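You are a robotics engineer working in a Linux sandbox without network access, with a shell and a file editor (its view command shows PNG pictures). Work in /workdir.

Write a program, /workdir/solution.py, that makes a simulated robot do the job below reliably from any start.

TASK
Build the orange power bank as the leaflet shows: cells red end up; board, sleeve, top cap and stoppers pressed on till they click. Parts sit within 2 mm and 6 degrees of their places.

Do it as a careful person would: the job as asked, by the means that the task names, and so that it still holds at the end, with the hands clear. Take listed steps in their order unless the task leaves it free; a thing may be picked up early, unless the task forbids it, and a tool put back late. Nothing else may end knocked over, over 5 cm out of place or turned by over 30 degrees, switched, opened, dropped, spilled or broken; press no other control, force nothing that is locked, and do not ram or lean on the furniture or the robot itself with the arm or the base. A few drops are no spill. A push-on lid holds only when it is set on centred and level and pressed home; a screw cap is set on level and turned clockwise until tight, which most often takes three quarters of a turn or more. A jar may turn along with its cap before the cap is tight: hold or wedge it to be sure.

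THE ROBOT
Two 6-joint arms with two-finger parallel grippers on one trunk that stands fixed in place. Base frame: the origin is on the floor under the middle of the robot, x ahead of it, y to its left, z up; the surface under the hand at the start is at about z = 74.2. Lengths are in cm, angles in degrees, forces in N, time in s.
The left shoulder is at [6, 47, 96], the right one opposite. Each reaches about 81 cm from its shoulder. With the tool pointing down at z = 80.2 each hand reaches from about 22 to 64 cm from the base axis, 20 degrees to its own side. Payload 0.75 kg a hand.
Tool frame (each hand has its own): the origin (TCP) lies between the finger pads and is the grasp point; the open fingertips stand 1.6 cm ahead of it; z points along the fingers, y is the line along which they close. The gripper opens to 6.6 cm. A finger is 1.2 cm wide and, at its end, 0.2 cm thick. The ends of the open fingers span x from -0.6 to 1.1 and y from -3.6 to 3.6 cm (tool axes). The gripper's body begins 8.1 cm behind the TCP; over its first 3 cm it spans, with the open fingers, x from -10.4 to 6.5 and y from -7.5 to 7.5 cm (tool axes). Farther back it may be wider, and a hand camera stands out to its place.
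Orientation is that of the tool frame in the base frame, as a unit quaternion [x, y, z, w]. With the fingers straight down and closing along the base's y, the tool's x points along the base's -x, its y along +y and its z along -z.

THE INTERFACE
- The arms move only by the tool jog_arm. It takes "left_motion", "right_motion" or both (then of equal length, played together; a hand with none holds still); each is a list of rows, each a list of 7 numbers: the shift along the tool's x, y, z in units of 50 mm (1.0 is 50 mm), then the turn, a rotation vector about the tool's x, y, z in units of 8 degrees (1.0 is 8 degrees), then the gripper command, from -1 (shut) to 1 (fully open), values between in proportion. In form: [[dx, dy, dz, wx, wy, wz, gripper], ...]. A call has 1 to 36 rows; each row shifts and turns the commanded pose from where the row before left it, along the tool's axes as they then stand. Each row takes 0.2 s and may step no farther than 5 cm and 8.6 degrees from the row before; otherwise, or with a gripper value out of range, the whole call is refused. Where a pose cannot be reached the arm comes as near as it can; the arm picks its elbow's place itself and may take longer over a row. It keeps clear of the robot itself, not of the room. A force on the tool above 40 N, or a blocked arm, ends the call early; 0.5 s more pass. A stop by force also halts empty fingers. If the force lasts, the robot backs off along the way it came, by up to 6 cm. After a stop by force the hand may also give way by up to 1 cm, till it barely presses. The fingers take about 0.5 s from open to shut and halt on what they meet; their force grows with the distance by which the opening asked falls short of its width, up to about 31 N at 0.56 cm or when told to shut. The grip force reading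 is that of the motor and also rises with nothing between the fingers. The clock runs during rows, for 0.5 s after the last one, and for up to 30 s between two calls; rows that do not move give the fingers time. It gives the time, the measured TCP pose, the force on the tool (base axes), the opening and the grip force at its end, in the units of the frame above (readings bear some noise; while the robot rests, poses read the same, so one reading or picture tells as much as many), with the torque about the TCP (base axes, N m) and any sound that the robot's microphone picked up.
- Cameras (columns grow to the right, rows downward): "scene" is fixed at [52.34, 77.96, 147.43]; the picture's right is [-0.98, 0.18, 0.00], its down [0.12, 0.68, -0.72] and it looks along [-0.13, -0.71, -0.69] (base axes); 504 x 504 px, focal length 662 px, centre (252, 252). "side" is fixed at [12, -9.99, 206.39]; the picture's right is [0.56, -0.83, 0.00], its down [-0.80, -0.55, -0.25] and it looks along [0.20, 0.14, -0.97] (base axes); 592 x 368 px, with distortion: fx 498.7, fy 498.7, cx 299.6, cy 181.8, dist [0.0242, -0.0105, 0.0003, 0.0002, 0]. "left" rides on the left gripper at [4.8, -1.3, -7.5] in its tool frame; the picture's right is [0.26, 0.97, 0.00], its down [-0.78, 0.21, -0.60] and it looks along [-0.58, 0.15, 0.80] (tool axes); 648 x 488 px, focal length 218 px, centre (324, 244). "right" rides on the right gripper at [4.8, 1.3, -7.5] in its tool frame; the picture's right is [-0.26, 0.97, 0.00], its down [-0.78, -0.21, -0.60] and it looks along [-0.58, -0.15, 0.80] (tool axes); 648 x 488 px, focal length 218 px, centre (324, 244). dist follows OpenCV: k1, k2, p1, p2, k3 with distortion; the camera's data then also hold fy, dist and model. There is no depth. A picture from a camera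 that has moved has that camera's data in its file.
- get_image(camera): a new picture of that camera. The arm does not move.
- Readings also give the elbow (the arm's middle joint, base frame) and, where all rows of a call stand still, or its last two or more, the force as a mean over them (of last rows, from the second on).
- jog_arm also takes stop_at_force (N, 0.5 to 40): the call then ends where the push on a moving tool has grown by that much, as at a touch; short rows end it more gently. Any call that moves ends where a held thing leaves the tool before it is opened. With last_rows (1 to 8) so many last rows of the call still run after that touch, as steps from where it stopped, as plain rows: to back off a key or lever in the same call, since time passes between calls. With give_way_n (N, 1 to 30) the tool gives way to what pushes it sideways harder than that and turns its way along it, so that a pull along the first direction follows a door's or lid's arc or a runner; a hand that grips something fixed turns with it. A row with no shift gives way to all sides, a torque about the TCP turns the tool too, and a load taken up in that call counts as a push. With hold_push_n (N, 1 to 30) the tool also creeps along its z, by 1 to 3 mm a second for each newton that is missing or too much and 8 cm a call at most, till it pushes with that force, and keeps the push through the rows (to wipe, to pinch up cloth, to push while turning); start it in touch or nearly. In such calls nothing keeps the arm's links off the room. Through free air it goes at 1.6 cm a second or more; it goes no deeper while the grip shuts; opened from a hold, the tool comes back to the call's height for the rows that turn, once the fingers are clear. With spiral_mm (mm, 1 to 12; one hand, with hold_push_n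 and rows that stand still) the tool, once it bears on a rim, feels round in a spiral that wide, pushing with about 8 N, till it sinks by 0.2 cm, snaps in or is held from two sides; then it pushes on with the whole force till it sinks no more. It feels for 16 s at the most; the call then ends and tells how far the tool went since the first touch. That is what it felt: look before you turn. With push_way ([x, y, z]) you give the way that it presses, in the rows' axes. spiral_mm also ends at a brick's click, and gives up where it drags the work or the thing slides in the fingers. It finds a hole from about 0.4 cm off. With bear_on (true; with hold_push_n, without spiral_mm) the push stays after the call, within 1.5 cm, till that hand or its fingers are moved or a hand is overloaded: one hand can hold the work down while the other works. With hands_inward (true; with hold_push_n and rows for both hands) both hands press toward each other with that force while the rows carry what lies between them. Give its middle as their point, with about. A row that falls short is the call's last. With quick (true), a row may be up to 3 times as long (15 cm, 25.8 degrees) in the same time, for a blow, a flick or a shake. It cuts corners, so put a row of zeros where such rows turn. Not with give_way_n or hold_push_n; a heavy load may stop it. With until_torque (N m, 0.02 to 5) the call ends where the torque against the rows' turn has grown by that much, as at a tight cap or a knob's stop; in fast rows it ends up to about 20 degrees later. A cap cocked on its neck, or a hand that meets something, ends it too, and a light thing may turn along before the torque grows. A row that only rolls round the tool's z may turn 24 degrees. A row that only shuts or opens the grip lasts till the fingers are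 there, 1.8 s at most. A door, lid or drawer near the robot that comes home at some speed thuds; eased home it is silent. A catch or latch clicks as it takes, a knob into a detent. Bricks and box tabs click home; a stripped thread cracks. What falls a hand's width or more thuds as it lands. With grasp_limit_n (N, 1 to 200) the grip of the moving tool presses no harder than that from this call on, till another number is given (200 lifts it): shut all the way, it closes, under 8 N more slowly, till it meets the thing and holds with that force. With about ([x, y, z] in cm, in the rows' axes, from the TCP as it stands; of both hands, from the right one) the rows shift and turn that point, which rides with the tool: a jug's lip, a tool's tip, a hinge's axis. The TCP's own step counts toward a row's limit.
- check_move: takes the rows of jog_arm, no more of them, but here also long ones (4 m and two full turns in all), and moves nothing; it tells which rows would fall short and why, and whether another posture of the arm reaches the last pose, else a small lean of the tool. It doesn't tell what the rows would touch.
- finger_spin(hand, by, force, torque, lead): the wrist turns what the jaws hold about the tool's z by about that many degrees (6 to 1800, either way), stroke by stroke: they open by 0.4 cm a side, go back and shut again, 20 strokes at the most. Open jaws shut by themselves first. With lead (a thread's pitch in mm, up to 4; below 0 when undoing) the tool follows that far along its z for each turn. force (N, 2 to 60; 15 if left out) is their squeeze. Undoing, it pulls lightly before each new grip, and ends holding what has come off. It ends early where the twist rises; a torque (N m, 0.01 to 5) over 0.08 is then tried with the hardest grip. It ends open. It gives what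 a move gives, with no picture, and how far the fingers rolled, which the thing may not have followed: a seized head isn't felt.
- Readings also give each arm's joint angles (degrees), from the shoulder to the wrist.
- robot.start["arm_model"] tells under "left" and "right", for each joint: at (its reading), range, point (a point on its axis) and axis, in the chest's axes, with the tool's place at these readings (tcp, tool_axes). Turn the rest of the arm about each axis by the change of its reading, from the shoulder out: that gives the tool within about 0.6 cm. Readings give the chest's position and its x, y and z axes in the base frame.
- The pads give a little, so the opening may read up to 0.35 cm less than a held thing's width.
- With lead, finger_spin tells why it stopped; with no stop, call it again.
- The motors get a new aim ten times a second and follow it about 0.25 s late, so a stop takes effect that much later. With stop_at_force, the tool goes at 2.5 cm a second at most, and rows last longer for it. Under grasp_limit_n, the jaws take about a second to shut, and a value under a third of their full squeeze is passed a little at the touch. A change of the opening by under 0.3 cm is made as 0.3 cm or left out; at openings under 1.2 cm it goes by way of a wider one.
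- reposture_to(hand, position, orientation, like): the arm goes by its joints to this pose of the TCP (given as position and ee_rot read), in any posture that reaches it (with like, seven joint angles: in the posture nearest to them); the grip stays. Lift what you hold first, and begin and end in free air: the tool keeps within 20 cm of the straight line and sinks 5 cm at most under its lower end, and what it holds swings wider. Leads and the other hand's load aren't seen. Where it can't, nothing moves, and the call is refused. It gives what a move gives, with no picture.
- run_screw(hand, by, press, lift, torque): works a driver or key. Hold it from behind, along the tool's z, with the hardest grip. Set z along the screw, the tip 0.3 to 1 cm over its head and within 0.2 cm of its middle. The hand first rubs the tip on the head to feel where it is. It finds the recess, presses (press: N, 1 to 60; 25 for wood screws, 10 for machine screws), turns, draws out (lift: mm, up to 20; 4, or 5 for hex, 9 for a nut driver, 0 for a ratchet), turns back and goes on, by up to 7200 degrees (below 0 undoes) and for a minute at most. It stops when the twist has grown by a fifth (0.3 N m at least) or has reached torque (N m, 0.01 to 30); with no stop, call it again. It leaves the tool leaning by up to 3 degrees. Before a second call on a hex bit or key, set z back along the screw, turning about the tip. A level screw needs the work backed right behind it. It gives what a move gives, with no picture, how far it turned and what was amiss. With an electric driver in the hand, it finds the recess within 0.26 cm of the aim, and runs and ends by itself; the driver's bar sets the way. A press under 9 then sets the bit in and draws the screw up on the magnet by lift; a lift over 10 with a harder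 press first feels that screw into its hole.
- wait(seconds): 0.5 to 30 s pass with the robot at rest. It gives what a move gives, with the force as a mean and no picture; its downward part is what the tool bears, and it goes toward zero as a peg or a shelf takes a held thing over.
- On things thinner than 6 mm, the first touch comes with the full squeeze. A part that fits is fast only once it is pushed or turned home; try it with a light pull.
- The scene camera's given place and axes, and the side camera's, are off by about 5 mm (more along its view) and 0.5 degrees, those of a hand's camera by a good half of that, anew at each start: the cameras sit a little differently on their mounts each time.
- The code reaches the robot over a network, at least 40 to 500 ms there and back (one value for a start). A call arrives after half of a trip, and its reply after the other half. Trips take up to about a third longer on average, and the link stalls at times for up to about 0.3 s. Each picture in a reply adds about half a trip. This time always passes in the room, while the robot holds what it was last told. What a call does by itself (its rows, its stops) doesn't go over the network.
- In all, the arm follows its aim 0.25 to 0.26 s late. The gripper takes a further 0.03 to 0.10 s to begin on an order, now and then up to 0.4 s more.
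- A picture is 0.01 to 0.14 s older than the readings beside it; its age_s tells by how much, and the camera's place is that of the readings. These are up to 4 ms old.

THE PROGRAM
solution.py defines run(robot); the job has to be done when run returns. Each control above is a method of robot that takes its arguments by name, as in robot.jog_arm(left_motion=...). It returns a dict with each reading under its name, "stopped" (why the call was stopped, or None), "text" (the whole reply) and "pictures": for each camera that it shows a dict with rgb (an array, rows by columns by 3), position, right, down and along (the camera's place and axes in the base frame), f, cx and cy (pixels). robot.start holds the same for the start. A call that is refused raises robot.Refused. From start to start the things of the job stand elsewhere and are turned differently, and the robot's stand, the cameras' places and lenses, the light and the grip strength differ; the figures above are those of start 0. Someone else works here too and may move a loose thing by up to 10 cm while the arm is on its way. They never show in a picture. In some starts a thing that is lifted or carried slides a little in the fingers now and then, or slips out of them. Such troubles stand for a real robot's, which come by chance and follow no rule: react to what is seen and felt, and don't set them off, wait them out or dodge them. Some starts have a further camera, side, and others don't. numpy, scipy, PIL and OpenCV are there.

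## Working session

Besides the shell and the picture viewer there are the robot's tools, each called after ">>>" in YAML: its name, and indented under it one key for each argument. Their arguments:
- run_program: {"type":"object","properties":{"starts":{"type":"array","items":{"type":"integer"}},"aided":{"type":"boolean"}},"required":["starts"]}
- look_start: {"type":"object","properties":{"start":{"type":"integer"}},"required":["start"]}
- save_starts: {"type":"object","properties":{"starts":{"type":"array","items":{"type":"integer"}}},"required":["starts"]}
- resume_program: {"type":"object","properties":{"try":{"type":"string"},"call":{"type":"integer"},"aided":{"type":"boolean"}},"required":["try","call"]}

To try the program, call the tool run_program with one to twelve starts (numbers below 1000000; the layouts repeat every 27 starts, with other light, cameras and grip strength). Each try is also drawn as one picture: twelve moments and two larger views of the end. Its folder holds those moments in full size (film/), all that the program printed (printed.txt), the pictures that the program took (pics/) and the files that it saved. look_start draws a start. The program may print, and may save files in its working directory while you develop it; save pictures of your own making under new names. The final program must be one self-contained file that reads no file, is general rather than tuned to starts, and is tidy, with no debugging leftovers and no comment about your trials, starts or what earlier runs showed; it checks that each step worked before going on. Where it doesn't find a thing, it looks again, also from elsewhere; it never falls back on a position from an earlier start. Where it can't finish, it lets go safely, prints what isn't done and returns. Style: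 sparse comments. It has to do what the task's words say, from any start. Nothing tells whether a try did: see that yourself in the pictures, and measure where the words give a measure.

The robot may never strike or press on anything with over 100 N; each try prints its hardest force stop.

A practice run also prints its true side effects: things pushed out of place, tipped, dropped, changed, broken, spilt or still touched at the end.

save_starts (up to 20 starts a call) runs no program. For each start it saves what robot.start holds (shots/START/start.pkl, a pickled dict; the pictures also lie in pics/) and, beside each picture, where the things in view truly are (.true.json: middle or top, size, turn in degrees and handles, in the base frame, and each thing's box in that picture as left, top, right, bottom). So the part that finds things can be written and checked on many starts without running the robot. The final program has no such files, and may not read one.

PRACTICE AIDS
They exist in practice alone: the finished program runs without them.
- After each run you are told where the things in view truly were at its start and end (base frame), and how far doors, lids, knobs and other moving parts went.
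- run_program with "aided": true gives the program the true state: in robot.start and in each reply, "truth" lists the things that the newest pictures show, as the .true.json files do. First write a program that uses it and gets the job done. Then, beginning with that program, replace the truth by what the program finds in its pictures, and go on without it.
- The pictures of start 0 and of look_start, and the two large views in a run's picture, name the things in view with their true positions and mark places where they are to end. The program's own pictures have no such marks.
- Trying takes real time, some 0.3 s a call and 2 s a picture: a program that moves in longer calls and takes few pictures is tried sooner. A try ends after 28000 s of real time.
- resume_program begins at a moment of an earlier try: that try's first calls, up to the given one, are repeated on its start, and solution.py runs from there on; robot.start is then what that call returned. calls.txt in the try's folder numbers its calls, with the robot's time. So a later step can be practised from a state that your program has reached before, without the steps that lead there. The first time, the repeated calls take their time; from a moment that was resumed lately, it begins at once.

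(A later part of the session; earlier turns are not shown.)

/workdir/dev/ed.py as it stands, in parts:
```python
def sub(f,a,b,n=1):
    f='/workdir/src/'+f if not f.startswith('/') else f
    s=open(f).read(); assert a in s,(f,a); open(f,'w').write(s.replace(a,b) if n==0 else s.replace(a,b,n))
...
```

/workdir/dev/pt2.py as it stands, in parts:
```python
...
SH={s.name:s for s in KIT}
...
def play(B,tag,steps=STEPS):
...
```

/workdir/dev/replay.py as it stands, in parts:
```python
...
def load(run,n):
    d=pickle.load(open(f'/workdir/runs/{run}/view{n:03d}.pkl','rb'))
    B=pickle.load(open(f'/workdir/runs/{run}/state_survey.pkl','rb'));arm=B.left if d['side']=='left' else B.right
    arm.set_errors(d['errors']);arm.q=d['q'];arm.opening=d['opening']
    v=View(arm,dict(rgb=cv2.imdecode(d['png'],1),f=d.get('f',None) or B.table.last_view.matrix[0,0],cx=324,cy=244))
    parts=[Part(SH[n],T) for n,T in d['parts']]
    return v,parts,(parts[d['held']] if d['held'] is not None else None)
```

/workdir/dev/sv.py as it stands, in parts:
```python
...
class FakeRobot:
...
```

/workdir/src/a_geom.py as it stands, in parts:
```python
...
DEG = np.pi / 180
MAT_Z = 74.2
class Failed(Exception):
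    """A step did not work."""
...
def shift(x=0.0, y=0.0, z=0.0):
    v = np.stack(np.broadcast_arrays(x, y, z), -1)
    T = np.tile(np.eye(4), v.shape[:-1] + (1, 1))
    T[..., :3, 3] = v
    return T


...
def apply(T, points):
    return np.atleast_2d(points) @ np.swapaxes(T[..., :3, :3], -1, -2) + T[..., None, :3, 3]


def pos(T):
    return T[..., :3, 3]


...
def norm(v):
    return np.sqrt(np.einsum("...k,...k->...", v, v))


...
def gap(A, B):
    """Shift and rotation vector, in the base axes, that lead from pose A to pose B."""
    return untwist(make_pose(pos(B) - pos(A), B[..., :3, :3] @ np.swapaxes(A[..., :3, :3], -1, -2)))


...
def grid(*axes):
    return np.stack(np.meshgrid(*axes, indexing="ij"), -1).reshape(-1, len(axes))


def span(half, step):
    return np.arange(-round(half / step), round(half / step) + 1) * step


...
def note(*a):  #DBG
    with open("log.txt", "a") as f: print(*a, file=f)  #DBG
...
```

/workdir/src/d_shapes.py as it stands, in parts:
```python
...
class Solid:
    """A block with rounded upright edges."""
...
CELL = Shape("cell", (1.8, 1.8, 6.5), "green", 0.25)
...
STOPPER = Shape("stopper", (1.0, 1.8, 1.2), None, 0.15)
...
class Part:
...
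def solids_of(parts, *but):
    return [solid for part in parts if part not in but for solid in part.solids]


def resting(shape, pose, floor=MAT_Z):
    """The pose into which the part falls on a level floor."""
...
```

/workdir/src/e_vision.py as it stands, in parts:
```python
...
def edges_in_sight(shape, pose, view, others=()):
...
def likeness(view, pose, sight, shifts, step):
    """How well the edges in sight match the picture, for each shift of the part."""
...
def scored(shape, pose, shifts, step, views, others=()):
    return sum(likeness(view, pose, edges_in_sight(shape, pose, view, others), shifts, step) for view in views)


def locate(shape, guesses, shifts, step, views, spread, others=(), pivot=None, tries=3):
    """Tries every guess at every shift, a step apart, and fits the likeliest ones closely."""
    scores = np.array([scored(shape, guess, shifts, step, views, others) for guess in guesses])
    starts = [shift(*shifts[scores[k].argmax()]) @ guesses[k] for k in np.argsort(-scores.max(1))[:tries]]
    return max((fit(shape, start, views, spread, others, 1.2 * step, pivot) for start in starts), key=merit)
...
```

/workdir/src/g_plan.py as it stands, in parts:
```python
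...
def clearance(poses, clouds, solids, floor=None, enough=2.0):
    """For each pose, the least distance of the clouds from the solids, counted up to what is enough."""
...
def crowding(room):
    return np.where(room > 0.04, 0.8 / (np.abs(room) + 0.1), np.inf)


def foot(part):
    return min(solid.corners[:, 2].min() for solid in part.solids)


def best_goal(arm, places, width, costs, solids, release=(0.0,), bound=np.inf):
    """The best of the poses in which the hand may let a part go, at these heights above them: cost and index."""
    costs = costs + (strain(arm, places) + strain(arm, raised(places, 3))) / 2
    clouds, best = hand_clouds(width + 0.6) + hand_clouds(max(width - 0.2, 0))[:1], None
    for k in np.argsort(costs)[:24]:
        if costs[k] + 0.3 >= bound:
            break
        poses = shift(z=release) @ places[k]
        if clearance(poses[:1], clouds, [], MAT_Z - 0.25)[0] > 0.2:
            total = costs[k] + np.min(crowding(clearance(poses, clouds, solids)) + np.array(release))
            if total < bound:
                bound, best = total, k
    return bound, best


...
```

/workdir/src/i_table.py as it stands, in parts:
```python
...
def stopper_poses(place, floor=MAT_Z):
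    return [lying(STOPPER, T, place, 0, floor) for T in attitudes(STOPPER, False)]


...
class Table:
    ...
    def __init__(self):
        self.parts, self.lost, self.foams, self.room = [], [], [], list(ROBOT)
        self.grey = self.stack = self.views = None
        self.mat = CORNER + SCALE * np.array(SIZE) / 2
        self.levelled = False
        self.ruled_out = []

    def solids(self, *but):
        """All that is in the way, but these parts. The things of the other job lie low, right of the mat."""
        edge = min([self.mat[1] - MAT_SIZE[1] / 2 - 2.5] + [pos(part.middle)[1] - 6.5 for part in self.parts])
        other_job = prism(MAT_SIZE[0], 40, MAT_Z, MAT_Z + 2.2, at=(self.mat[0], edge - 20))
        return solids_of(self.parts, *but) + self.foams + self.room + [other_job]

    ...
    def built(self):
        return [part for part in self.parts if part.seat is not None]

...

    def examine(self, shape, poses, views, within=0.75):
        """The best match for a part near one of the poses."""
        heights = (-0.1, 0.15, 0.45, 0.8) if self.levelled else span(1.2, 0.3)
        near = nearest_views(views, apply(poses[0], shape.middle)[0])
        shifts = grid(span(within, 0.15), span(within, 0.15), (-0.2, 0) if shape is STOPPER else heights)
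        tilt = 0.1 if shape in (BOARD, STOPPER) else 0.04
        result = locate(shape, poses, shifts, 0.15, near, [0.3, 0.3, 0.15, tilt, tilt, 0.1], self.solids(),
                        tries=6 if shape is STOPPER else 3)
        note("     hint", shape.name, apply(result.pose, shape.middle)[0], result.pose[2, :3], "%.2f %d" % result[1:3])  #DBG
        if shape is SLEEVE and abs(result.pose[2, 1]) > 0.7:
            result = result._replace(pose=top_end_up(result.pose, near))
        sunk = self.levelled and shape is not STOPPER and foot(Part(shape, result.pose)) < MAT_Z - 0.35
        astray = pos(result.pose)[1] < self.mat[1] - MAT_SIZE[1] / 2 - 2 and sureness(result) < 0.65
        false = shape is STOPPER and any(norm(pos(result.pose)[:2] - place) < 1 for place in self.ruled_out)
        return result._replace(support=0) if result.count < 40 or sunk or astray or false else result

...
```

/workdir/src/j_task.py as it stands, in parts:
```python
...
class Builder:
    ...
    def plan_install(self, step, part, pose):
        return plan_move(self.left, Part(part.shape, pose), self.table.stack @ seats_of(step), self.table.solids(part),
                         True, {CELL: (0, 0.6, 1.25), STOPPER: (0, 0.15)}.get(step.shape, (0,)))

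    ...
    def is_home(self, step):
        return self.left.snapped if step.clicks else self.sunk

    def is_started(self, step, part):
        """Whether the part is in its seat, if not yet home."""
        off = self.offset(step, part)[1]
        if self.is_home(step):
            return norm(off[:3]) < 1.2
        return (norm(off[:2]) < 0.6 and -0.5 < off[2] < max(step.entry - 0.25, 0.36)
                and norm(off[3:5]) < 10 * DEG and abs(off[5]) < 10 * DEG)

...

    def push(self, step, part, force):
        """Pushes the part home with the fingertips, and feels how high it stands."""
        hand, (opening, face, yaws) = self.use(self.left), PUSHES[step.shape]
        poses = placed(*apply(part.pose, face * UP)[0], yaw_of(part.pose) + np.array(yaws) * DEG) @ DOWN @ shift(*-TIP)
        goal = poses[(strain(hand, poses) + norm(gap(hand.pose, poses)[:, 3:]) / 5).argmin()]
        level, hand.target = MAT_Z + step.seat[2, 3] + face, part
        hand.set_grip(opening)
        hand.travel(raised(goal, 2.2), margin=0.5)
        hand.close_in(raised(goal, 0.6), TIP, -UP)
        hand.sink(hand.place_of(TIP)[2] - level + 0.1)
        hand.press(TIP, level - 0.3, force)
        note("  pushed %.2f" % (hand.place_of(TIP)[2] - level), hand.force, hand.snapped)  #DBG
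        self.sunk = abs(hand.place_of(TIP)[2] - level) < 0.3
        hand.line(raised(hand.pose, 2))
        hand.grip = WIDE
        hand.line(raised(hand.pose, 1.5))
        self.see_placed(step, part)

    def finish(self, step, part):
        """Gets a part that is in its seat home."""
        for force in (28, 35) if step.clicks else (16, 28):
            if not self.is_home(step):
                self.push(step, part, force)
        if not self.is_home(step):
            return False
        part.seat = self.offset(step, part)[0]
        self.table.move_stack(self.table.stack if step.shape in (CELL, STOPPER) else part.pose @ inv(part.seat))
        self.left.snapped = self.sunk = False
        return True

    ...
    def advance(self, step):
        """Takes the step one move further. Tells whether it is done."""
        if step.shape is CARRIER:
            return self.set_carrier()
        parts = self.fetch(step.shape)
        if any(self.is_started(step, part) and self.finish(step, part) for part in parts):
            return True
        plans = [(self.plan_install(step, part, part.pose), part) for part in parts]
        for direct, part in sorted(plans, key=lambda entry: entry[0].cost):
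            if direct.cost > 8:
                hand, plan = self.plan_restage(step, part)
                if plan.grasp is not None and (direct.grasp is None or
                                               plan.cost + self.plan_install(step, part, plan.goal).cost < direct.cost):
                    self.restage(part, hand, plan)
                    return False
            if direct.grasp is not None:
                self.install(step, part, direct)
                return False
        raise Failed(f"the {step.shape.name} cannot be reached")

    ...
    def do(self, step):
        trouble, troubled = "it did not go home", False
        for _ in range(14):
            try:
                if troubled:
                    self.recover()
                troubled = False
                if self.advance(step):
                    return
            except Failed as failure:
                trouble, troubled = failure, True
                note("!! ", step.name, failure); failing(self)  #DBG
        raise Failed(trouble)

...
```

```bash
cd /workdir && cat src/d_shapes.py; cat sm; cat lg; cat dev/ed.py; cat build.py
```

```text
from c_arm import *  #DEV


# ---------------------------------------------------------------- shapes of the parts

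# What tells the two sides of an edge apart: weights of red, green and blue.
NONE, ANY, GREEN, LIGHT, DARK, RED, ORANGE, BLUE, PALE = range(9)
CUES = np.array([[0, 0, 0]] * 3 + [[.6, .6, .6], [-.6, -.6, -.6], [.7, -.7, 0], [.7, 0, -.7], [-.7, 0, .7], [1, 0, 0]],
                np.float32)
UP = np.array([0.0, 0.0, 1.0])


class Solid:
    """A block with rounded upright edges."""

    def __init__(self, pose, half, radius=0.0):
        self.pose, self.half, self.radius = pose, np.array(half, float), radius

    def moved(self, T):
        return Solid(T @ self.pose, self.half, self.radius)

    def distance(self, points):
        p = np.abs((points - pos(self.pose)) @ self.pose[:3, :3]) - self.half
        flat = p[..., :2] + self.radius
        side = norm(np.maximum(flat, 0)) + np.minimum(flat.max(-1), 0) - self.radius
        height = p[..., 2]
        return np.hypot(np.maximum(side, 0), np.maximum(height, 0)) + np.minimum(np.maximum(side, height), 0)

    def planes(self):
        a = np.arange(16) * np.pi / 8 if self.radius else np.arange(4) * np.pi / 2
        n = np.c_[np.cos(a), np.sin(a)]
        reach = np.abs(n) @ (self.half[:2] - self.radius) + self.radius
        lids = [[0, 0, 1, -self.half[2]], [0, 0, -1, -self.half[2]]]
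        return np.vstack([np.c_[n, 0 * a, -reach], lids]) @ inv(self.pose)

    def corners(self):
        a = (np.arange(12) + 0.5) * np.pi / 6
        out = np.c_[np.cos(a), np.sin(a), 0 * a]
        ring = np.sign(out) * (self.half - self.radius) + self.radius * out
        return apply(self.pose, np.vstack([ring - self.half[2] * UP, ring + self.half[2] * UP]))

    def surface(self, step):
        """Points along its edges and round its sides."""
        ring = outline(*2 * self.half[:2], self.radius, min(step, self.half[:2].min() + 0.2))[0]
        corners = grid(*np.outer(self.half[:2] - 0.3 * self.radius, [-1, 1]), [0])
        levels = np.linspace(-self.half[2], self.half[2], int(self.half[2] / step) + 2)
        return apply(self.pose, (np.vstack([ring, corners]) + levels[:, None, None] * UP).reshape(-1, 3))


def prism(length, width, bottom, top, radius=0.0, at=(0, 0)):
    return Solid(shift(*at, (bottom + top) / 2), [length / 2, width / 2, (top - bottom) / 2], radius)


def outline(length, width, radius, step):
    """Points all round a rounded rectangle, anticlockwise, and the outward directions there."""
    points, angles = [], []
    half = np.array([length, width]) / 2 - radius
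    corners = half * [[1, 1], [-1, 1], [-1, -1], [1, -1]]
    for k in range(4):
        count = int(round(norm(corners[k] - corners[k - 1]) / step))
        for t in (np.arange(count) + 0.5) / max(count, 1):
            points.append(corners[k - 1] + t * (corners[k] - corners[k - 1]))
            angles.append(k)
        count = int(round(radius * np.pi / 2 / step))
        points += [corners[k]] * count
        angles += list(k + (np.arange(count) + 0.5) / max(count, 1))
    a = np.array(angles) * np.pi / 2
    out = np.c_[np.cos(a), np.sin(a), 0 * a]
    return np.c_[points, 0 * a] + radius * out, out


class Shape:
    """A part in its own frame, whose origin is the middle of its foot.

    Each edge sample has a place, a run, the normals of the faces to its left and right, and a
    cue for when one of those faces is seen and for when both are.
    """

    def __init__(self, name, size, colour, step=0.35):
        self.name, self.size, self.colour, self.step = name, np.array(size, float), colour, step
        self.middle = np.array([0, 0, size[2] / 2])
        self.samples = np.zeros((0, 4, 3))
        self.cues = np.zeros((0, 3), int)
        self.solids = []

    def surface(self):
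        return np.vstack([solid.surface(1.2) for solid in self.solids])

    def body(self):
        """Points all through it, counted from its middle."""
        points = grid(*(np.linspace(-half, half, int(half / 0.6) + 3) for half in self.size / 2 - 0.02)) + self.middle
        inside = np.min([solid.distance(points) for solid in self.solids], 0) < 0.1
        return points[inside] - self.middle

    def edge(self, places, along, left, right, outer, crease):
        new = np.stack(np.broadcast_arrays(places, along, left, right), -2).reshape(-1, 4, 3)
        self.samples = np.concatenate([self.samples, new])
        self.cues = np.concatenate([self.cues, np.tile([NONE, outer, crease], (len(new), 1))])

    def ring(self, length, width, radius, z, face, outer=NONE, crease=NONE, at=(0, 0)):
        points, out = outline(length, width, radius, min(self.step, (length + width) / 6))
        along = np.cross(UP, out) * norm(points - np.roll(points, 1, 0)).mean()
        way, left, right = {"top": (1, UP, out), "foot": (1, out, -UP), "mark": (1, UP, UP),
                            "under": (-1, -UP, -UP), "band": (1, out, out),
                            "inner top": (1, -out, UP), "inner foot": (1, -UP, -out)}[face]
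        self.edge(points + [*at, z], way * along, left, right, outer, crease)

    def block(self, length, width, radius, bottom, top, cue, crease=NONE, at=(0, 0), foot=True, solid=True):
        self.ring(length, width, radius, top, "top", cue, crease, at)
        if foot:
            self.ring(length, width, radius, bottom, "foot", cue, NONE, at)
        if top - bottom > 0.6 and cue != NONE:
            a = (np.arange(24) + 0.5) * np.pi / 12
            before, out, after = (np.c_[np.cos(b), np.sin(b), 0 * b] for b in (a - np.pi / 24, a, a + np.pi / 24))
            side = np.sign(out) * [length / 2 - radius, width / 2 - radius, 0] + radius * out + [*at, 0]
            count = int((top - bottom) / self.step)
            z = bottom + (np.arange(count) + 0.5) / count * (top - bottom)
            self.edge(side + z[:, None, None] * UP, UP * (top - bottom) / count, before, after, cue, NONE)
        if solid:
            self.solids.append(prism(length, width, bottom, top, radius, at))


HOLES = [(x, y) for y in (1.1, -1.1) for x in (-2.2, 0, 2.2)]
PORTS = [(-2.0, 0), (2.0, 0)]

CARRIER = Shape("carrier", (7.4, 5.2, 2.4), "dark")
CARRIER.block(7.4, 5.2, 0.5, 0, 0.4, DARK)
CARRIER.block(6.9, 4.7, 0.3, 0.4, 2.4, DARK, foot=False)
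for hole in HOLES:
    CARRIER.ring(1.84, 1.84, 0.92, 2.4, "mark", crease=DARK, at=hole)

CELL = Shape("cell", (1.8, 1.8, 6.5), "green", 0.25)
CELL.block(1.8, 1.8, 0.9, 0.28, 6.43, GREEN, solid=False)
CELL.solids.append(prism(1.8, 1.8, 0, 6.5, 0.9))
CELL.ring(1.48, 1.48, 0.74, 6.5, "mark", crease=PALE)
CELL.ring(1.82, 1.82, 0.91, 5.8, "band", crease=RED)
CELL.ring(1.82, 1.82, 0.91, 6.3, "band", crease=GREEN)

FRAME = Shape("frame", (6.9, 4.7, 1.2), None)
FRAME.ring(6.9, 4.7, 0.3, 0.82, "top", ANY, LIGHT)
FRAME.ring(6.9, 4.7, 0.3, 0, "foot", DARK)
FRAME.solids.append(prism(6.9, 4.7, 0, 0.8, 0.3))
for end in (-1, 1):
    FRAME.ring(5.6, 0.6, 0, 0.82, "mark", crease=DARK, at=(0, 1.9 * end))
    FRAME.block(0.4, 2.4, 0, 0.8, 1.05, ANY, ANY, (2.45 * end, 0), foot=False)
    FRAME.block(0.2, 1.7, 0, 0.8, 1.2, ANY, ANY, (3.0 * end, 0), foot=False)

BOARD = Shape("board", (5.6, 3.0, 1.6), "blue", 0.25)
BOARD.block(5.6, 3.0, 0.15, 0, 0.16, BLUE)
BOARD.block(1.2, 1.2, 0, 0.16, 0.6, NONE, foot=False)
for port in PORTS:
    BOARD.ring(0.7, 1.45, 0, 1.6, "mark", crease=LIGHT, at=port)
    BOARD.ring(0.42, 1.16, 0, 1.6, "mark", crease=DARK, at=port)
    BOARD.solids.append(prism(0.7, 1.45, 0.16, 1.6, at=port))

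SLEEVE = Shape("sleeve", (7.4, 5.2, 8.7), "orange", 0.45)
SLEEVE.block(7.4, 5.2, 0.5, 0, 8.7, ORANGE, solid=False)
SLEEVE.ring(7.04, 4.84, 0.32, 8.7, "inner top", ANY)
SLEEVE.ring(7.04, 4.84, 0.32, 0, "inner foot", ANY)
for end in (-1, 1):
    SLEEVE.solids += [prism(0.18, 4.8, 0, 8.7, at=(3.61 * end, 0)), prism(7.0, 0.18, 0, 8.7, at=(0, 2.51 * end))]

CAP = Shape("cap", (7.4, 5.2, 1.0), "dark")
CAP.block(7.4, 5.2, 0.5, 0.45, 1.0, DARK)
CAP.solids.append(prism(6.9, 4.7, 0, 0.5, 0.3))
CAP.ring(1.0, 1.0, 0.5, 1.05, "mark", crease=LIGHT)
for port in PORTS:
    CAP.ring(0.55, 1.28, 0, 1.0, "mark", crease=DARK, at=port)

STOPPER = Shape("stopper", (1.0, 1.8, 1.2), None, 0.15)
STOPPER.block(0.92, 1.74, 0.1, 0.54, 1.2, ANY, ANY, solid=False)
STOPPER.solids.append(prism(1.0, 1.8, 0.5, 1.2, 0.1))
STOPPER.block(0.45, 1.2, 0, 0, 0.5, ANY)

# Per step: the part, its seat on the carrier, how far above the seat it first has to fit,
# how far above it clears the stack, and whether it clicks.
Step = collections.namedtuple("Step", "name shape seat entry above clicks")
STEPS = ([Step("carrier", CARRIER, np.eye(4), 0, 0, False)]
         + [Step(f"cell {k + 1}", CELL, shift(*HOLES[hole], 0.48), 1.92, 1.92, False)
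            for k, hole in enumerate((1, 0, 2, 4, 3, 5))]
         + [Step("contact frame", FRAME, shift(z=6.5), 0.5, 0.5, False),
            Step("board", BOARD, shift(z=7.5), 0.25, 0.25, True),
            Step("sleeve", SLEEVE, shift(z=0.5), 6.85, 8.7, True),
            Step("top cap", CAP, shift(z=8.7), 0.45, 0.45, True)]
         + [Step(f"stopper {k + 1}", STOPPER, shift(*port, 9.2), 0.5, 0.5, True) for k, port in enumerate(PORTS)])


class Part:
    def __init__(self, shape, pose):
        self.shape, self.pose = shape, pose
        self.seat = self.lost_at = None
        self.checked = False
        self.moves, self.dead_ends = 0, []

    @property
    def middle(self):
        return self.pose @ shift(*self.shape.middle)

    @property
    def solids(self):
        return [solid.moved(self.pose) for solid in self.shape.solids]


def solids_of(parts, *but):
    return [solid for part in parts if part not in but for solid in part.solids]


def resting(shape, pose, floor=MAT_Z):
    """The pose into which the part falls on a level floor."""
    R = pose[:3, :3]
    face = (np.abs(R[2]) / shape.size).argmax()
    up = R[:, face] * np.sign(R[2, face])
    if shape is CELL and face < 2:
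        up = unit(UP - R[:, 2] * R[2, 2])
    corner = -np.sign(R[2]) * shape.size / 2
    R = Rotation.from_rotvec(unit(np.cross(up, UP)) * np.arccos(min(up[2], 1))).as_matrix() @ R
    middle = apply(pose, shape.middle + corner)[0] - R @ corner
    return make_pose([*middle[:2], floor + shape.size[face] / 2], R) @ shift(*-shape.middle)


def lying(shape, lie, place, yaw, floor=MAT_Z):
    height = np.abs(lie[2, :3]) @ shape.size
    return placed(*place, floor + height / 2, yaw) @ lie @ shift(*-shape.middle)


def nudged(pose, centre, move):
    return shift(*centre + move[:3]) @ twist(np.r_[0, 0, 0, move[3:]]) @ shift(*-centre) @ pose


def variants(shape, pose, yaws, tilts=(0,)):
    """The pose turned about the part's middle, and tipped either way, by these degrees."""
    centre = apply(pose, shape.middle)[0]
    tips = [a * axis for a in tilts for axis in (pose[:3, 0], pose[:3, 1])[:1 + (a != 0)]]
    return [nudged(nudged(pose, centre, np.r_[0, 0, 0, tip * DEG]), centre, np.r_[0, 0, 0, 0, 0, yaw * DEG])
            for yaw in yaws for tip in tips]


def merged(parts):
    """Parts that are built in as one shape, in the carrier's frame."""
    whole = Shape("stack", (7.4, 5.2, 7.0), None)
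    for part in parts:
        samples = part.shape.samples @ part.seat[:3, :3].T
        samples[:, 0] += pos(part.seat)
        whole.samples = np.concatenate([whole.samples, samples])
        whole.cues = np.concatenate([whole.cues, part.shape.cues])
        whole.solids += [solid.moved(part.seat) for solid in part.shape.solids]
    return whole
#!/bin/bash
# summary of a run: sm 030
for d in runs/$1*; do echo "--- $d"; grep -nE "==|!!|FUMBLE|TEXT" $d/log.txt | grep -vE "heard: snap$" | sed -E 's/; the commanded pose.*//; s/\s+/ /g' | awk -v all=${2:-0} '{l[NR]=$0} END{for(i=1;i<=NR;i++){bad=0; for(j=i-1;j<=i+1;j++) if(l[j]~/!!|FUMBLE|TEXT/) bad=1; if(bad||all||l[i]~/restage/) print substr(l[i],1,130)}}'; done
#!/bin/bash
# lg run from [lines]
sed -n "/$2/,\$p" runs/$1/log.txt | grep -vE "there\?|^ \[|inspect1" | sed -E 's/ bias.*//; s/; the commanded pose.*//' | cut -c1-${W:-150} | head -${3:-40}
def sub(f,a,b,n=1):
    f='/workdir/src/'+f if not f.startswith('/') else f
    s=open(f).read(); assert a in s,(f,a); open(f,'w').write(s.replace(a,b) if n==0 else s.replace(a,b,n))
def between(f,a,b,new):
    f='/workdir/src/'+f;s=open(f).read();i=s.index(a);j=s.index(b,i) if b else len(s);open(f,'w').write(s[:i]+new+s[j:])
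import re,glob,sys
dbg='dbg' in sys.argv
out=[]
for f in sorted(glob.glob('src/[a-j]_*.py')):
    for l in open(f).read().splitlines():
        if l.endswith('#DEV'): continue
        if l.endswith('#DBG') and not dbg: continue
        out.append(l)
s='\n'.join(out)+'\n'
s=re.sub(r'\n{4,}','\n\n\n',s)
if dbg:
    s="import sys; sys.path.insert(0,'/workdir/dev')\nfrom harness import *\n"+s+'''
_run=run
def run(robot):
    global PX
    PX=Proxy(robot); t0=time.process_time()
    try: _run(PX)
    except SystemExit as e: print(e)
    finally: print('END calls',PX.n,'t',PX.last.get('t'),'cpu %.0f'%(time.process_time()-t0))
FAILS=[0]
def failing(builder):
    FAILS[0]+=1; note('   at call',PX.n)
    if FAILS[0]>=%d or PX.n>%d: raise SystemExit('too many failures')
PF=eval(%r);RNG=[];FUMBLED=collections.Counter()
def fumble(hand,path):
    if not hand.held: return False
    if not RNG: RNG.append(np.random.default_rng(int(abs(hand.errors).sum()*1e6)))
    name=hand.held.shape.name
    if FUMBLED[id(hand.held)] or RNG[0].random()>=PF.get(name,0): return False
    FUMBLED[id(hand.held)]+=1;k=RNG[0].integers(1,len(path)+1)
    hand.follow(path[:k]);note('~~ FUMBLE',name,pos(hand.pose@hand.hold@shift(*hand.held.shape.middle)),'stack',pos(hand.table.stack) if hand.table.built() else None)
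    hand.grip=min(hand.opening+1.0,WIDE)
    if k<len(path): hand.follow(path[k:k+3])
    else: hand.set_grip(hand.grip)
    hand.line(raised(hand.pose,1.5));hand.set_grip(0);FAILS[0]-=1
    return True
def checkpoint(builder, done):
    note('#### done',done,'call',PX.n,'t',PX.last.get('t'));tb=builder.table
    if done==0: pickle.dump((builder.left.errors,tb.mat,tb.grey,[(s.pose,s.half,s.radius) for s in tb.room],[(s.pose,s.half,s.radius) for s in tb.foams],[(p.shape.name,p.pose) for p in tb.parts]),open('table.pkl','wb'))
'''.replace('%r',repr(sys.argv[4] if len(sys.argv)>4 else '{}')).replace('>=%d','>='+sys.argv[2]).replace('>%d','>'+sys.argv[3])
open('solution.py','w').write(s)
print(len(s.splitlines()),'lines')
```

```bash
cd /workdir && ./sm 030 | cut -c1-200 | head -120
```

```text
--- runs/030_start109
36:== cell 1 0.8 [48.97 37.75 74.2 ] lean 0 1.8 0.0
43:~~ FUMBLE cell [38.28 12.6 81.23] stack [38.44 13.68 74.2 ]
44:!! cell 1 fumbled
65:== cell 2 1.4 [49.69 27.36 74.19] lean 0 1.8 0.0
130:== cell 6 4.6 [33.76 39.49 74.2 ] lean 0 1.8 0.0
134: TEXT stopped in row 5 (left hand): the held thing left the tool
135:!! cell 6 the cell did not come up with the hand
145:== cell 6 4.6 [33.85 39.39 74.18] lean 0 1.8 0.0
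164:== contact frame 5.1 [43.06 -3.92 74.2 ] lean 18 4.7 0.0
169:~~ FUMBLE frame [40.95 8.51 83.32] stack [38.54 13.59 74.2 ]
170:!! contact frame fumbled
199:== contact frame 4.9 [36.23 6.87 74.19] lean 18 4.7 0.0
213:== board 2.8 [29.49 -6.01 74.24] lean 6 4.7 0.0
218:~~ FUMBLE board [33.16 1.19 81.64] stack [38.54 13.61 74.2 ]
219:!! board fumbled
242:== board 2.9 [35.83 0.05 74.21] lean 6 4.7 0.0
259:== restage sleeve left 46.3 [57.41 15.6 76.82] -> [27.42 23.88 76.8 ] [0. 1. 0.] lean 32 skew 20
302:== stopper 1 4.8 [52.96 5.74 74.18] lean 12 1.0 0.0
307:~~ FUMBLE stopper [40.32 13.17 85.79] stack [38.68 13.49 74.2 ]
308:!! stopper 1 fumbled
328:== stopper 1 3.0 [40.3 13.39 83.94] lean 0 1.8 0.0
345:== restage stopper left 20.2 [37.18 33.19 74.23] -> [32.6 27.65 74.2 ] [0. 0. 1.] lean 8 skew 30
350:~~ FUMBLE stopper [36.31 32.31 78.52] stack [38.72 13.45 74.2 ]
351:!! stopper 2 fumbled
380:!! stopper 2 the stopper cannot be reached
406:!! stopper 2 the stopper cannot be reached
435:!! stopper 2 the stopper cannot be reached
464:!! stopper 2 the stopper cannot be reached
--- runs/030_start118
95:== cell 5 5.3 [51.54 6.45 74.19] lean 18 1.8 0.0
100:~~ FUMBLE cell [54.08 17.36 87.94] stack [57.06 21.7 74.2 ]
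101: TEXT heard: thud
102:!! cell 5 fumbled
130:== cell 5 5.3 [33.23 34.14 74.2 ] lean 18 1.8 0.0
157:== cell 5 9.4 [54.14 17.32 74.17] lean 0 1.8 0.0
167:!! cell 5 the cell is not seen in the fingers
181:!! cell 5 the cell is not where it was
--- runs/030_start122
51:== cell 2 1.6 [52.78 30.24 74.2 ] lean 0 1.8 0.0
56:~~ FUMBLE cell [50.76 27.75 82.97] stack [42.08 19. 74.2 ]
57:!! cell 2 fumbled
92:== cell 2 1.6 [53.05 35.69 74.2 ] lean 0 1.8 0.0
97:~~ FUMBLE cell [38.26 17.31 86.28] stack [42.08 19. 74.2 ]
98:!! cell 2 fumbled
113:== cell 2 1.6 [50.64 27.66 74.27] lean 0 1.8 0.0
128:== cell 3 1.7 [30.93 32.5 74.2 ] lean 0 1.8 0.0
133:~~ FUMBLE cell [30.88 32.44 81.85] stack [42.12 18.98 74.2 ]
134:!! cell 3 fumbled
148:== cell 3 1.7 [30.81 32.47 74.24] lean 0 1.8 0.0
163:== cell 4 2.0 [30.22 37.56 74.2 ] lean 0 1.8 0.0
170:~~ FUMBLE cell [44.01 16.92 80.99] stack [42.21 18.88 74.2 ]
171:!! cell 4 fumbled
184:== cell 4 3.0 [55.74 12.37 74.19] lean 12 1.8 0.0
188:!! cell 4 the fingers missed the cell
200:== cell 4 3.4 [55.74 12.39 74.25] lean 12 1.8 0.0
205:~~ FUMBLE cell [44.76 16.12 84.8 ] stack [42.21 18.88 74.2 ]
206:!! cell 4 fumbled
240:== restage cell left 12.9 [38.17 17.57 75.39] -> [53.3 36.95 74.2 ] [0. 0. 1.] lean 37 skew 0
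263:== restage cell left 44.9 [44.01 17.06 75.3 ] -> [52.46 40.09 75.1 ] [0. 1. 0.] lean 12 skew -20
272:== restage cell left 12.7 [52.46 40.2 75.12] -> [53.3 36.95 74.2 ] [0. 0. 1.] lean 36 skew 0
299:== restage cell left 49.9 [51.12 9.85 75.3 ] -> [52.46 40.09 75.1 ] [0. 1. 0.] lean 6 skew 30
301:!! cell 6 the cell is not where it was
314:== restage cell left 43.9 [50.16 4.91 75.36] -> [52.46 40.09 75.1 ] [0. 1. 0.] lean 6 skew 10
322:!! cell 6 the cell cannot be put down
337:!! cell 6 the cell cannot be put down
350:!! cell 6 the cell cannot be put down
--- runs/030_start129
46:== restage carrier left 3.7 [47.43 6.86 74.2 ] -> [40.85 14.9 74.2 ] [0. 0. 1.] lean 6 skew 0
55:== cell 1 0.8 [38. 30.61 74.2 ] lean 0 1.8 0.0
62:~~ FUMBLE cell [40.75 13.79 81.14] stack [40.82 14.95 74.2 ]
63:!! cell 1 fumbled
88:== cell 1 0.9 [37.2 22.34 74.19] lean 0 1.8 0.0
92: TEXT stopped in row 5 (left hand): the held thing left the tool
93:!! cell 1 the cell did not come up with the hand
131:== cell 1 0.9 [37.28 22.29 74.24] lean 0 1.8 0.0
138:~~ FUMBLE cell [40.63 13.8 83.05] stack [40.83 15. 74.2 ]
139:!! cell 1 fumbled
199:== cell 1 0.8 [43.57 38.6 74.2 ] lean 0 1.8 0.0
244:== cell 4 4.5 [46.93 -5.64 74.2 ] lean 24 1.8 0.0
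249:~~ FUMBLE cell [47.91 4.96 83.21] stack [41.02 14.85 74.2 ]
250:!! cell 4 fumbled
281:== restage cell left 34.2 [32.9 9.2 75.29] -> [31.85 31.15 75.1 ] [0. 1. 0.] lean 12 skew 0
285:!! cell 4 the fingers missed the cell
297:== restage cell left 15.7 [40.19 20.3 75.3 ] -> [33.35 29.9 74.2 ] [0. 0. 1.] lean 30 skew 0
320:== restage cell left 12.8 [47.72 4.91 75.25] -> [33.35 29.9 74.2 ] [0. 0. 1.] lean 36 skew 0
347:== restage cell left 34.9 [32.83 9.12 75.31] -> [31.85 31.15 75.1 ] [0. 1. 0.] lean 6 skew 0
355:== restage cell left 11.3 [31.79 31.12 75.11] -> [33.35 29.9 74.2 ] [0. 0. 1.] lean 36 skew 0
383:== contact frame 3.6 [37.84 -2.64 74.22] lean 6 4.7 0.0
390:~~ FUMBLE frame [41.58 15.01 83.17] stack [41.13 14.69 74.2 ]
391:!! contact frame fumbled
446:== contact frame 3.0 [41.49 15.03 81.31] lean 0 4.7 0.0
460:== restage board left 10.8 [57.81 4.74 74.18] -> [33.35 29.9 74.2 ] [0. 0. 1.] lean 24 skew 0
468:== board 2.5 [34.03 29.7 74.21] lean 6 4.7 0.0
473:~~ FUMBLE board [39.08 11.42 87.77] stack [41.13 14.74 74.2 ]
474:!! board fumbled
499:== board 3.6 [37.27 0.49 74.31] lean 6 4.7 0.0
516:== restage sleeve left 18.2 [59.98 36.6 76.81] -> [30.35 34.4 74.2 ] [0. 0. 1.] lean 32 skew 0
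524:== sleeve 3.6 [29.6 33.95 74.28] lean 0 5.2 0.0
530:~~ FUMBLE sleeve [42.89 13.93 90.19] stack [41.11 14.66 74.2 ]
531:!! sleeve fumbled
539:== restage sleeve left 46.5 [49.63 23.36 76.91] -> [31.48 30.2 76.8 ] [0. 1. 0.] lean 37 skew -10
547:== restage sleeve left 14.6 [31.51 30.3 76.88] -> [30.35 34.4 74.2 ] [0. 0. 1.] lean 45 skew 0
572:== top cap 6.0 [26.96 22.55 74.21] lean 0 5.2 0.0
577:~~ FUMBLE cap [45.03 21.6 86.79] stack [41.2 14.67 74.2 ]
578: TEXT heard: thud
579:!! top cap fumbled
626:!! top cap the cap cannot be reached
651:!! top cap the cap cannot be reached
677:!! top cap the cap cannot be reached
```

```bash
cd /workdir && cp -r src /tmp/src_030 && cat > /tmp/e1.py <<'EOF'
import sys; sys.path.insert(0,'/workdir/dev')
from ed import *
sub('e_vision.py','''    return sum(likeness(view, pose, edges_in_sight(shape, pose, view, others), shifts, step) for view in views)''',
'''    scores = [likeness(view, pose, edges_in_sight(shape, pose, view, others), shifts, step) for view in views]
    return sum(scores, np.zeros(len(shifts)))''')
sub('i_table.py','''        note("     hint", shape.name''','''        if self.levelled and foot(Part(shape, result.pose)) < MAT_Z + 0.45:
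            result = self.settled(shape, result, near)
        note("     hint", shape.name''')
sub('i_table.py','''    def examine(self, shape, poses, views, within=0.75):''','''    def settled(self, shape, result, views):
        """The match laid flat on the mat, unless the pictures speak against that."""
        flat = resting(shape, result.pose)
        level = norm(gap(flat, result.pose)[3:]) < 6 * DEG
        if not level and shape is not STOPPER:
            return result
        poses = [flat] + (stopper_poses(apply(flat, shape.middle)[0, :2]) if shape is STOPPER else [])
        again = locate(shape, poses, grid(span(0.45, 0.15), span(0.45, 0.15), [0]), 0.15, views,
                       [0.3, 0.3, 0.02, 0.005, 0.005, 0.1], self.solids())
        bound_to = foot(Part(shape, result.pose)) < MAT_Z - 0.2 or shape is CELL and abs(flat[2, 2]) < 0.5
        return again if bound_to or again.support > result.support - 0.07 else result

    def examine(self, shape, poses, views, within=0.75):''')
sub('i_table.py','''        sunk = self.levelled and shape is not STOPPER and foot''','''        sunk = self.levelled and foot''')
sub('j_task.py','''    def push(self, step, part, force):
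        """Pushes the part home with the fingertips, and feels how high it stands."""''','''    def push(self, step, part, force, slack):
        """Pushes the part home with the fingertips, and feels whether it stands within the slack of its height."""''')
sub('j_task.py','''- level) < 0.3
''','''- level) < slack
''')
sub('j_task.py','''        for force in (28, 35) if step.clicks else (16, 28):
            if not self.is_home(step):
                self.push(step, part, force)''','''        for force, slack in zip((28, 35) if step.clicks else (16, 28), (0.3, 0.55)):
            if not self.is_home(step):
                self.push(step, part, force, slack)''')
sub('j_task.py','''        if any(self.is_started(step, part) and self.finish(step, part) for part in parts):
            return True
        plans = [(self.plan_install(step, part, part.pose), part) for part in parts]''','''        started = [part for part in parts if self.is_started(step, part)][:1]
        if started and self.finish(step, *started):
            return True
        plans = [(self.plan_install(step, part, part.pose), part) for part in started or parts]''')
sub('g_plan.py','''    for k in np.argsort(costs)[:24]:
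        if costs[k] + 0.3 >= bound:
            break
        poses = shift(z=release) @ places[k]
        if clearance(poses[:1], clouds, [], MAT_Z - 0.25)[0] > 0.2:
            total = costs[k] + np.min(crowding(clearance(poses, clouds, solids)) + np.array(release))
            if total < bound:
                bound, best = total, k
    return bound, best''','''    likely = np.flatnonzero(costs < bound)
    for cloud, extra in clouds:
        lowest = (places[likely, 2, :3] @ cloud.T).min(1) + places[likely, 2, 3]
        likely = likely[lowest - 1.3 * extra > MAT_Z - 0.05]
    for k in likely[np.argsort(costs[likely])][:24]:
        if costs[k] + 0.3 >= bound:
            break
        total = costs[k] + np.min(crowding(clearance(shift(z=release) @ places[k], clouds, solids)) + np.array(release))
        if total < bound:
            bound, best = total, k
    return bound, best''')
EOF
python /tmp/e1.py && cat dev/q5.py dev/pt2.py && ./lg 030_start109 "FUMBLE stopper .36" 40
```

```text
from mk_tables import *
run='028_start122'
SH={s.name:s for s in KIT}
def state(run,k):
    A,V,D=run_views(run,[k]);d=D[0]
    e,mat,grey,room,foams,_=pickle.load(open(f'/workdir/runs/{run}/table.pkl','rb'))
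    tb=Table();tb.mat=mat;tb.grey=grey;tb.room=[Solid(*s) for s in room];tb.foams=[Solid(*s) for s in foams];tb.levelled=True
    tb.parts=[Part(SH[n],p) for n,p in d['parts']]
    H=Hand(FakeRobot(start),d['side'],tb);H.set_errors(d['errors']);H.q=d['q'];H.opening=d['opening'];H.grip=d['opening']
    if d['held'] is not None: H.held=tb.parts[d['held']];H.hold=inv(H.pose)@H.held.pose
    H.view=V[0]
    return H,tb
if __name__=='__main__':
  for a,b in ((96,97),(98,99),(100,101),(102,103)):
    H,tb=state(run,a);H2,_=state(run,b)
    ways=[(MAT_Z,1.9)] if H.held else [(MAT_Z+6.5,1.2)]
    for floor,room in ways+[(MAT_Z,1.2)]:
        path=route(H,H2.pose,H.clouds(),tb.solids(H.held),floor,2.2 if H.held else 4,room)
        if path is not None: break
    P=H.true_pose(path);st=solids_of([p for p in tb.parts if p.shape in (FRAME,BOARD)])
    print(a,b,floor,room,len(path))
    cl=[clearance(P,[c],st,enough=9.) for c in H.clouds()]
    for i in range(len(P)):
        if min(c[i] for c in cl)<5: print('  ',i,pos(P[i]),P[i][:3,2],[round(c[i],1) for c in cl],path[i]/DEG)
# offline planner on surveyed tables
from sv import *
from j_task import *
import j_task
j_task.note=lambda *a:0
start=pickle.load(open('/workdir/dev/sv_27.pkl','rb'))['start']
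SH={s.name:s for s in KIT}
def builder(n):
    B=Builder(FakeRobot(start));tb=B.table
    e,tb.mat,tb.grey,room,foams,parts=pickle.load(open(f'/workdir/dev/tab_{n}.pkl','rb'))
    tb.room=[Solid(*s) for s in room];tb.foams=[Solid(*s) for s in foams];tb.parts=[Part(SH[a],b) for a,b in parts];tb.levelled=True
    for p in tb.parts: p.checked=True
    return B
def play(B,tag,steps=STEPS):
    tb=B.table;log=[];t0=time.time()
    def restage(part,hand,plan):
        log.append('%s:%s%.0f/l%.0f/s%.0f%s'%(part.shape.name[:3],hand.side[0].upper(),plan.cost,np.arccos(-(part.pose@plan.grasp.pose)[2,2])/DEG,plan.grasp.skew/DEG,'' if plan.goal[2,2]>.7 else '~'));part.dead_ends.append(part.pose);part.pose=plan.goal;part.moves+=1
    def install(step,part,plan):
        log.append('%s%.0f/%.0f'%(step.shape.name[:2],plan.cost,np.arccos(-plan.grasp.pose[2,2])/DEG));part.pose=tb.stack@seats_of(step)[plan.goal];B.sunk=B.left.snapped=True
    B.restage,B.install=restage,install
    try:
        for step in steps:
            for _ in range(6):
                if B.advance(step): break
            else: raise Failed('loop '+step.name)
            if step.shape is CARRIER: log.append('[%.0f]'%norm((pos(tb.stack)-B.left.shoulder)[:2]))
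    except Failed as e: log.append('FAILED '+str(e))
    print(tag,'%.0fs'%(time.time()-t0),' '.join(log),flush=True)
if __name__=='__main__':
  for n in list(map(int,sys.argv[1:])):
    for flip in (0,1):
        B=builder(n)
        if flip:
            L=[p for p in B.table.parts if p.pose[2,2]<.5]
            if not L: continue
            for p in L: p.pose=p.middle@turn(0 if p.shape is STOPPER else 1,np.pi)@shift(*-p.shape.middle) if p.shape is not STOPPER else nudged(p.pose,pos(p.middle),np.r_[0,0,0,0,0,np.pi])
        play(B,f'{n} {flip}')
~~ FUMBLE stopper [36.31 32.31 78.52] stack [38.72 13.45 74.2 ]
!!  stopper 2 fumbled
   at call 498
     hint stopper [36.84 31.86 74.6 ] [-0.01 -0.    1.  ] 0.04 138
     hint stopper [19.91 31.95 75.25] [-0.02  1.    0.04] 0.55 44
     hint stopper [19.65 26.04 74.72] [-1.    0.04 -0.07] 0.69 30
     hint stopper [21.03 14.32 74.45] [-0.99 -0.16  0.04] 0.34 77
     hint stopper [37.88 27.13 74.75] [-1.    0.   -0.02] 0.67 90
     hint stopper [19.64  3.18 75.14] [-0.01  1.    0.02] 0.85 14
     hint stopper [23.57 40.02 74.8 ] [-0.02 -0.06  1.  ] 0.52 125
     hint stopper [23.61 38.19 74.84] [-0.    0.01  1.  ] 0.57 120
     hint stopper [36.61 14.51 84.  ] [-0.02 -0.19  0.98] 0.74 15
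     hint stopper [40.68 29.57 76.22] [-1.   -0.03  0.05] 0.42 122
     hint stopper [39.55 34.5  76.55] [ 0.06 -0.02  1.  ] 0.41 151
     hint stopper [40.39 34.42 76.34] [-0.99  0.03  0.12] 0.34 130
     hint stopper [40.76 34.68 76.24] [-0.99 -0.05  0.1 ] 0.38 112
     hint stopper [39.56 34.5  76.57] [ 0.09 -0.02  1.  ] 0.41 161
     hint stopper [40.55 34.45 76.47] [ 0.15 -0.02 -0.99] 0.37 104
     hint stopper [37.61 26.9  75.26] [-0.85  0.47 -0.24] 0.49 81
     hint stopper [37.92 26.82 75.28] [-0.88  0.46  0.11] 0.62 74
     hint stopper [37.9  26.72 74.87] [-0.94  0.24 -0.25] 0.55 90
     hint stopper [37.96 26.81 75.11] [-0.67  0.51  0.54] 0.51 89
     hint stopper [37.57 27.07 75.33] [-0.44  0.84 -0.33] 0.39 84
     hint stopper [37.69 26.83 75.33] [ 0.86  0.08 -0.51] 0.69 94
     hint stopper [37.97 26.87 74.34] [-1.   -0.01 -0.03] 0.66 125
!!  stopper 2 the stopper cannot be reached
   at call 518
     hint stopper [38.71 26.86 74.32] [-1.   -0.02 -0.03] 0.63 16
     hint stopper [19.84 15.43 74.69] [-1.    0.03 -0.02] 0.60 30
     hint stopper [20.45 17.16 75.1 ] [ 0.    1.   -0.01] 0.63 26
     hint stopper [19.17 31.66 75.08] [ 0.01  1.   -0.01] 0.39 111
     hint stopper [19.78  4.49 75.12] [ 0.    1.   -0.06] 0.72 18
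     hint stopper [37.67 26.85 74.63] [-0.16 -0.07 -0.98] 0.67 77
     hint stopper [23.54 38.01 74.54] [-1.   -0.01 -0.03] 0.44 114
     hint stopper [56.11 31.67 74.89] [-0.02  1.    0.03] 0.54 19
     hint stopper [36.4  14.75 84.05] [-0.08 -0.17  0.98] 0.54 75
     hint stopper [40.48 29.55 76.38] [ 0.01  0.03 -1.  ] 0.38 96
     hint stopper [40.41 29.81 76.41] [-0.11 -0.03 -0.99] 0.47 97
     hint stopper [40.49 24.56 76.39] [ 0.1   0.01 -1.  ] 0.40 105
     hint stopper [40.56 29.95 76.32] [-1.   -0.01  0.04] 0.41 121
```

```bash
cd /workdir && cat > /tmp/e2.py <<'EOF'
import sys; sys.path.insert(0,'/workdir/dev')
from ed import *
sub('d_shapes.py','''    def distance(self, points):''','''    def shrunk(self, by):
        return Solid(self.pose, np.maximum(self.half - by, 0.02), max(self.radius - by, 0)) if by else self

    def distance(self, points):''')
sub('i_table.py','''        self.ruled_out = []
''','''        self.ruled_out = []
        self.give = 0.0  # How far the hand may brush into foam and loose parts, where there is no other way.
''')
sub('i_table.py','''        return solids_of(self.parts, *but) + self.foams + self.room + [other_job]''','''        yielding = [solid.shrunk(self.give) for solid in solids_of(self.parts, *but, *self.built()) + self.foams]
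        return solids_of(self.built(), *but) + yielding + self.room + [other_job]''')
sub('j_task.py','''        raise Failed(f"the {step.shape.name} cannot be reached")''','''        self.table.give = min(self.table.give + 0.25, 0.5)
        raise Failed(f"the {step.shape.name} cannot be reached")''')
sub('j_task.py','''        trouble, troubled = "it did not go home", False
''','''        trouble, troubled, self.table.give = "it did not go home", False, 0.0
''')
EOF
python /tmp/e2.py && cat > dev/q9.py <<'EOF'
from pt2 import *
def builder_run(run):
    B=Builder(FakeRobot(start));tb=B.table
    e,tb.mat,tb.grey,room,foams,parts=pickle.load(open(f'/workdir/runs/{run}/table.pkl','rb'))
    tb.room=[Solid(*s) for s in room];tb.foams=[Solid(*s) for s in foams];tb.parts=[Part(SH[a],b) for a,b in parts];tb.levelled=True
    for p in tb.parts: p.checked=True
    return B
if __name__=='__main__':
  for g in (0,0.1,0.2):
    B=builder_run(sys.argv[1]);tb=B.table
    tb.foams=[s.shrunk(g) for s in tb.foams]
    print([(pos(s.pose).round(1),(2*s.half).round(2)) for s in tb.foams])
    print([round(min(s.distance(apply(p.pose,p.shape.surface)).min() for s in tb.foams),2) for p in tb.parts])
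    play(B,str(g))
EOF
cd dev && python q9.py 030_start109; python - <<'EOF'
import json,glob
f=glob.glob('/workdir/shots/1/pics/*scene.true.json')
for t in json.load(open(f[0])) if isinstance(json.load(open(f[0])),list) else json.load(open(f[0])).get('things',[]):
    if 'foam' in str(t.get('name')) or 'stopper' in str(t.get('name')): print(t)
EOF
```

```text
[(array([43.5, 29.6, 75.1]), array([15.85, 10.9 ,  1.85])), (array([30.6, 17.1, 74.6]), array([3.4, 3.7, 0.8])), (array([30.6, 11. , 74.6]), array([3.55, 3.7 , 0.8 ])), (array([31.1,  1. , 74.6]), array([4.6 , 2.65, 0.8 ]))]
[np.float64(4.94), np.float64(3.81), np.float64(3.65), np.float64(-0.0), np.float64(0.04), np.float64(15.1), np.float64(3.41), np.float64(1.94), np.float64(0.68), np.float64(8.19), np.float64(2.6), np.float64(15.49), np.float64(0.02)]
0 62s [47] ce1/0 ce1/0 ce2/0 ce2/0 ce5/0 ce5/12 fr5/18 bo3/6 sle:L46/l32/s20~ sle:L13/l45/s0 sl4/0 ca6/0 st5/18 sto:L19/l8/s30 st3/6
[(array([43.5, 29.6, 75.1]), array([15.65, 10.7 ,  1.65])), (array([30.6, 17.1, 74.6]), array([3.2, 3.5, 0.6])), (array([30.6, 11. , 74.6]), array([3.35, 3.5 , 0.6 ])), (array([31.1,  1. , 74.6]), array([4.4 , 2.45, 0.6 ]))]
[np.float64(5.06), np.float64(3.94), np.float64(3.75), np.float64(0.13), np.float64(0.17), np.float64(15.2), np.float64(3.54), np.float64(2.04), np.float64(0.79), np.float64(8.29), np.float64(2.7), np.float64(15.61), np.float64(0.12)]
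0.1 61s [47] ce1/0 ce1/0 ce2/0 ce2/0 ce5/0 ce5/12 fr5/18 bo3/6 sle:L45/l32/s20~ sle:L13/l45/s0 sl4/0 ca6/0 st5/18 sto:L18/l3/s30 st3/6
[(array([43.5, 29.6, 75.1]), array([15.45, 10.5 ,  1.45])), (array([30.6, 17.1, 74.6]), array([3. , 3.3, 0.4])), (array([30.6, 11. , 74.6]), array([3.15, 3.3 , 0.4 ])), (array([31.1,  1. , 74.6]), array([4.2 , 2.25, 0.4 ]))]
[np.float64(5.19), np.float64(4.07), np.float64(3.85), np.float64(0.27), np.float64(0.32), np.float64(15.3), np.float64(3.67), np.float64(2.14), np.float64(0.91), np.float64(8.4), np.float64(2.8), np.float64(15.73), np.float64(0.22)]
0.2 61s [47] ce1/0 ce1/0 ce2/0 ce2/0 ce5/0 ce5/12 fr5/18 bo3/6 sle:L45/l32/s20~ sle:L13/l45/s0 sl4/0 ca6/0 st5/18 sto:L18/l3/s30 st3/6
{'name': 'dust stopper', 'centre': [37.7, 33.1, 74.8], 'size': [1.0, 1.8, 1.2], 'yaw': 150.0, 'tilt': 0, 'foot_top_z': [74.2, 75.4], 'box': [241, 223, 248, 231]}
{'name': 'dust stopper', 'centre': [53.4, 5.8, 74.8], 'size': [1.0, 1.8, 1.2], 'yaw': 57.0, 'tilt': 0, 'foot_top_z': [74.2, 75.4], 'box': [333, 314, 345, 323]}
```

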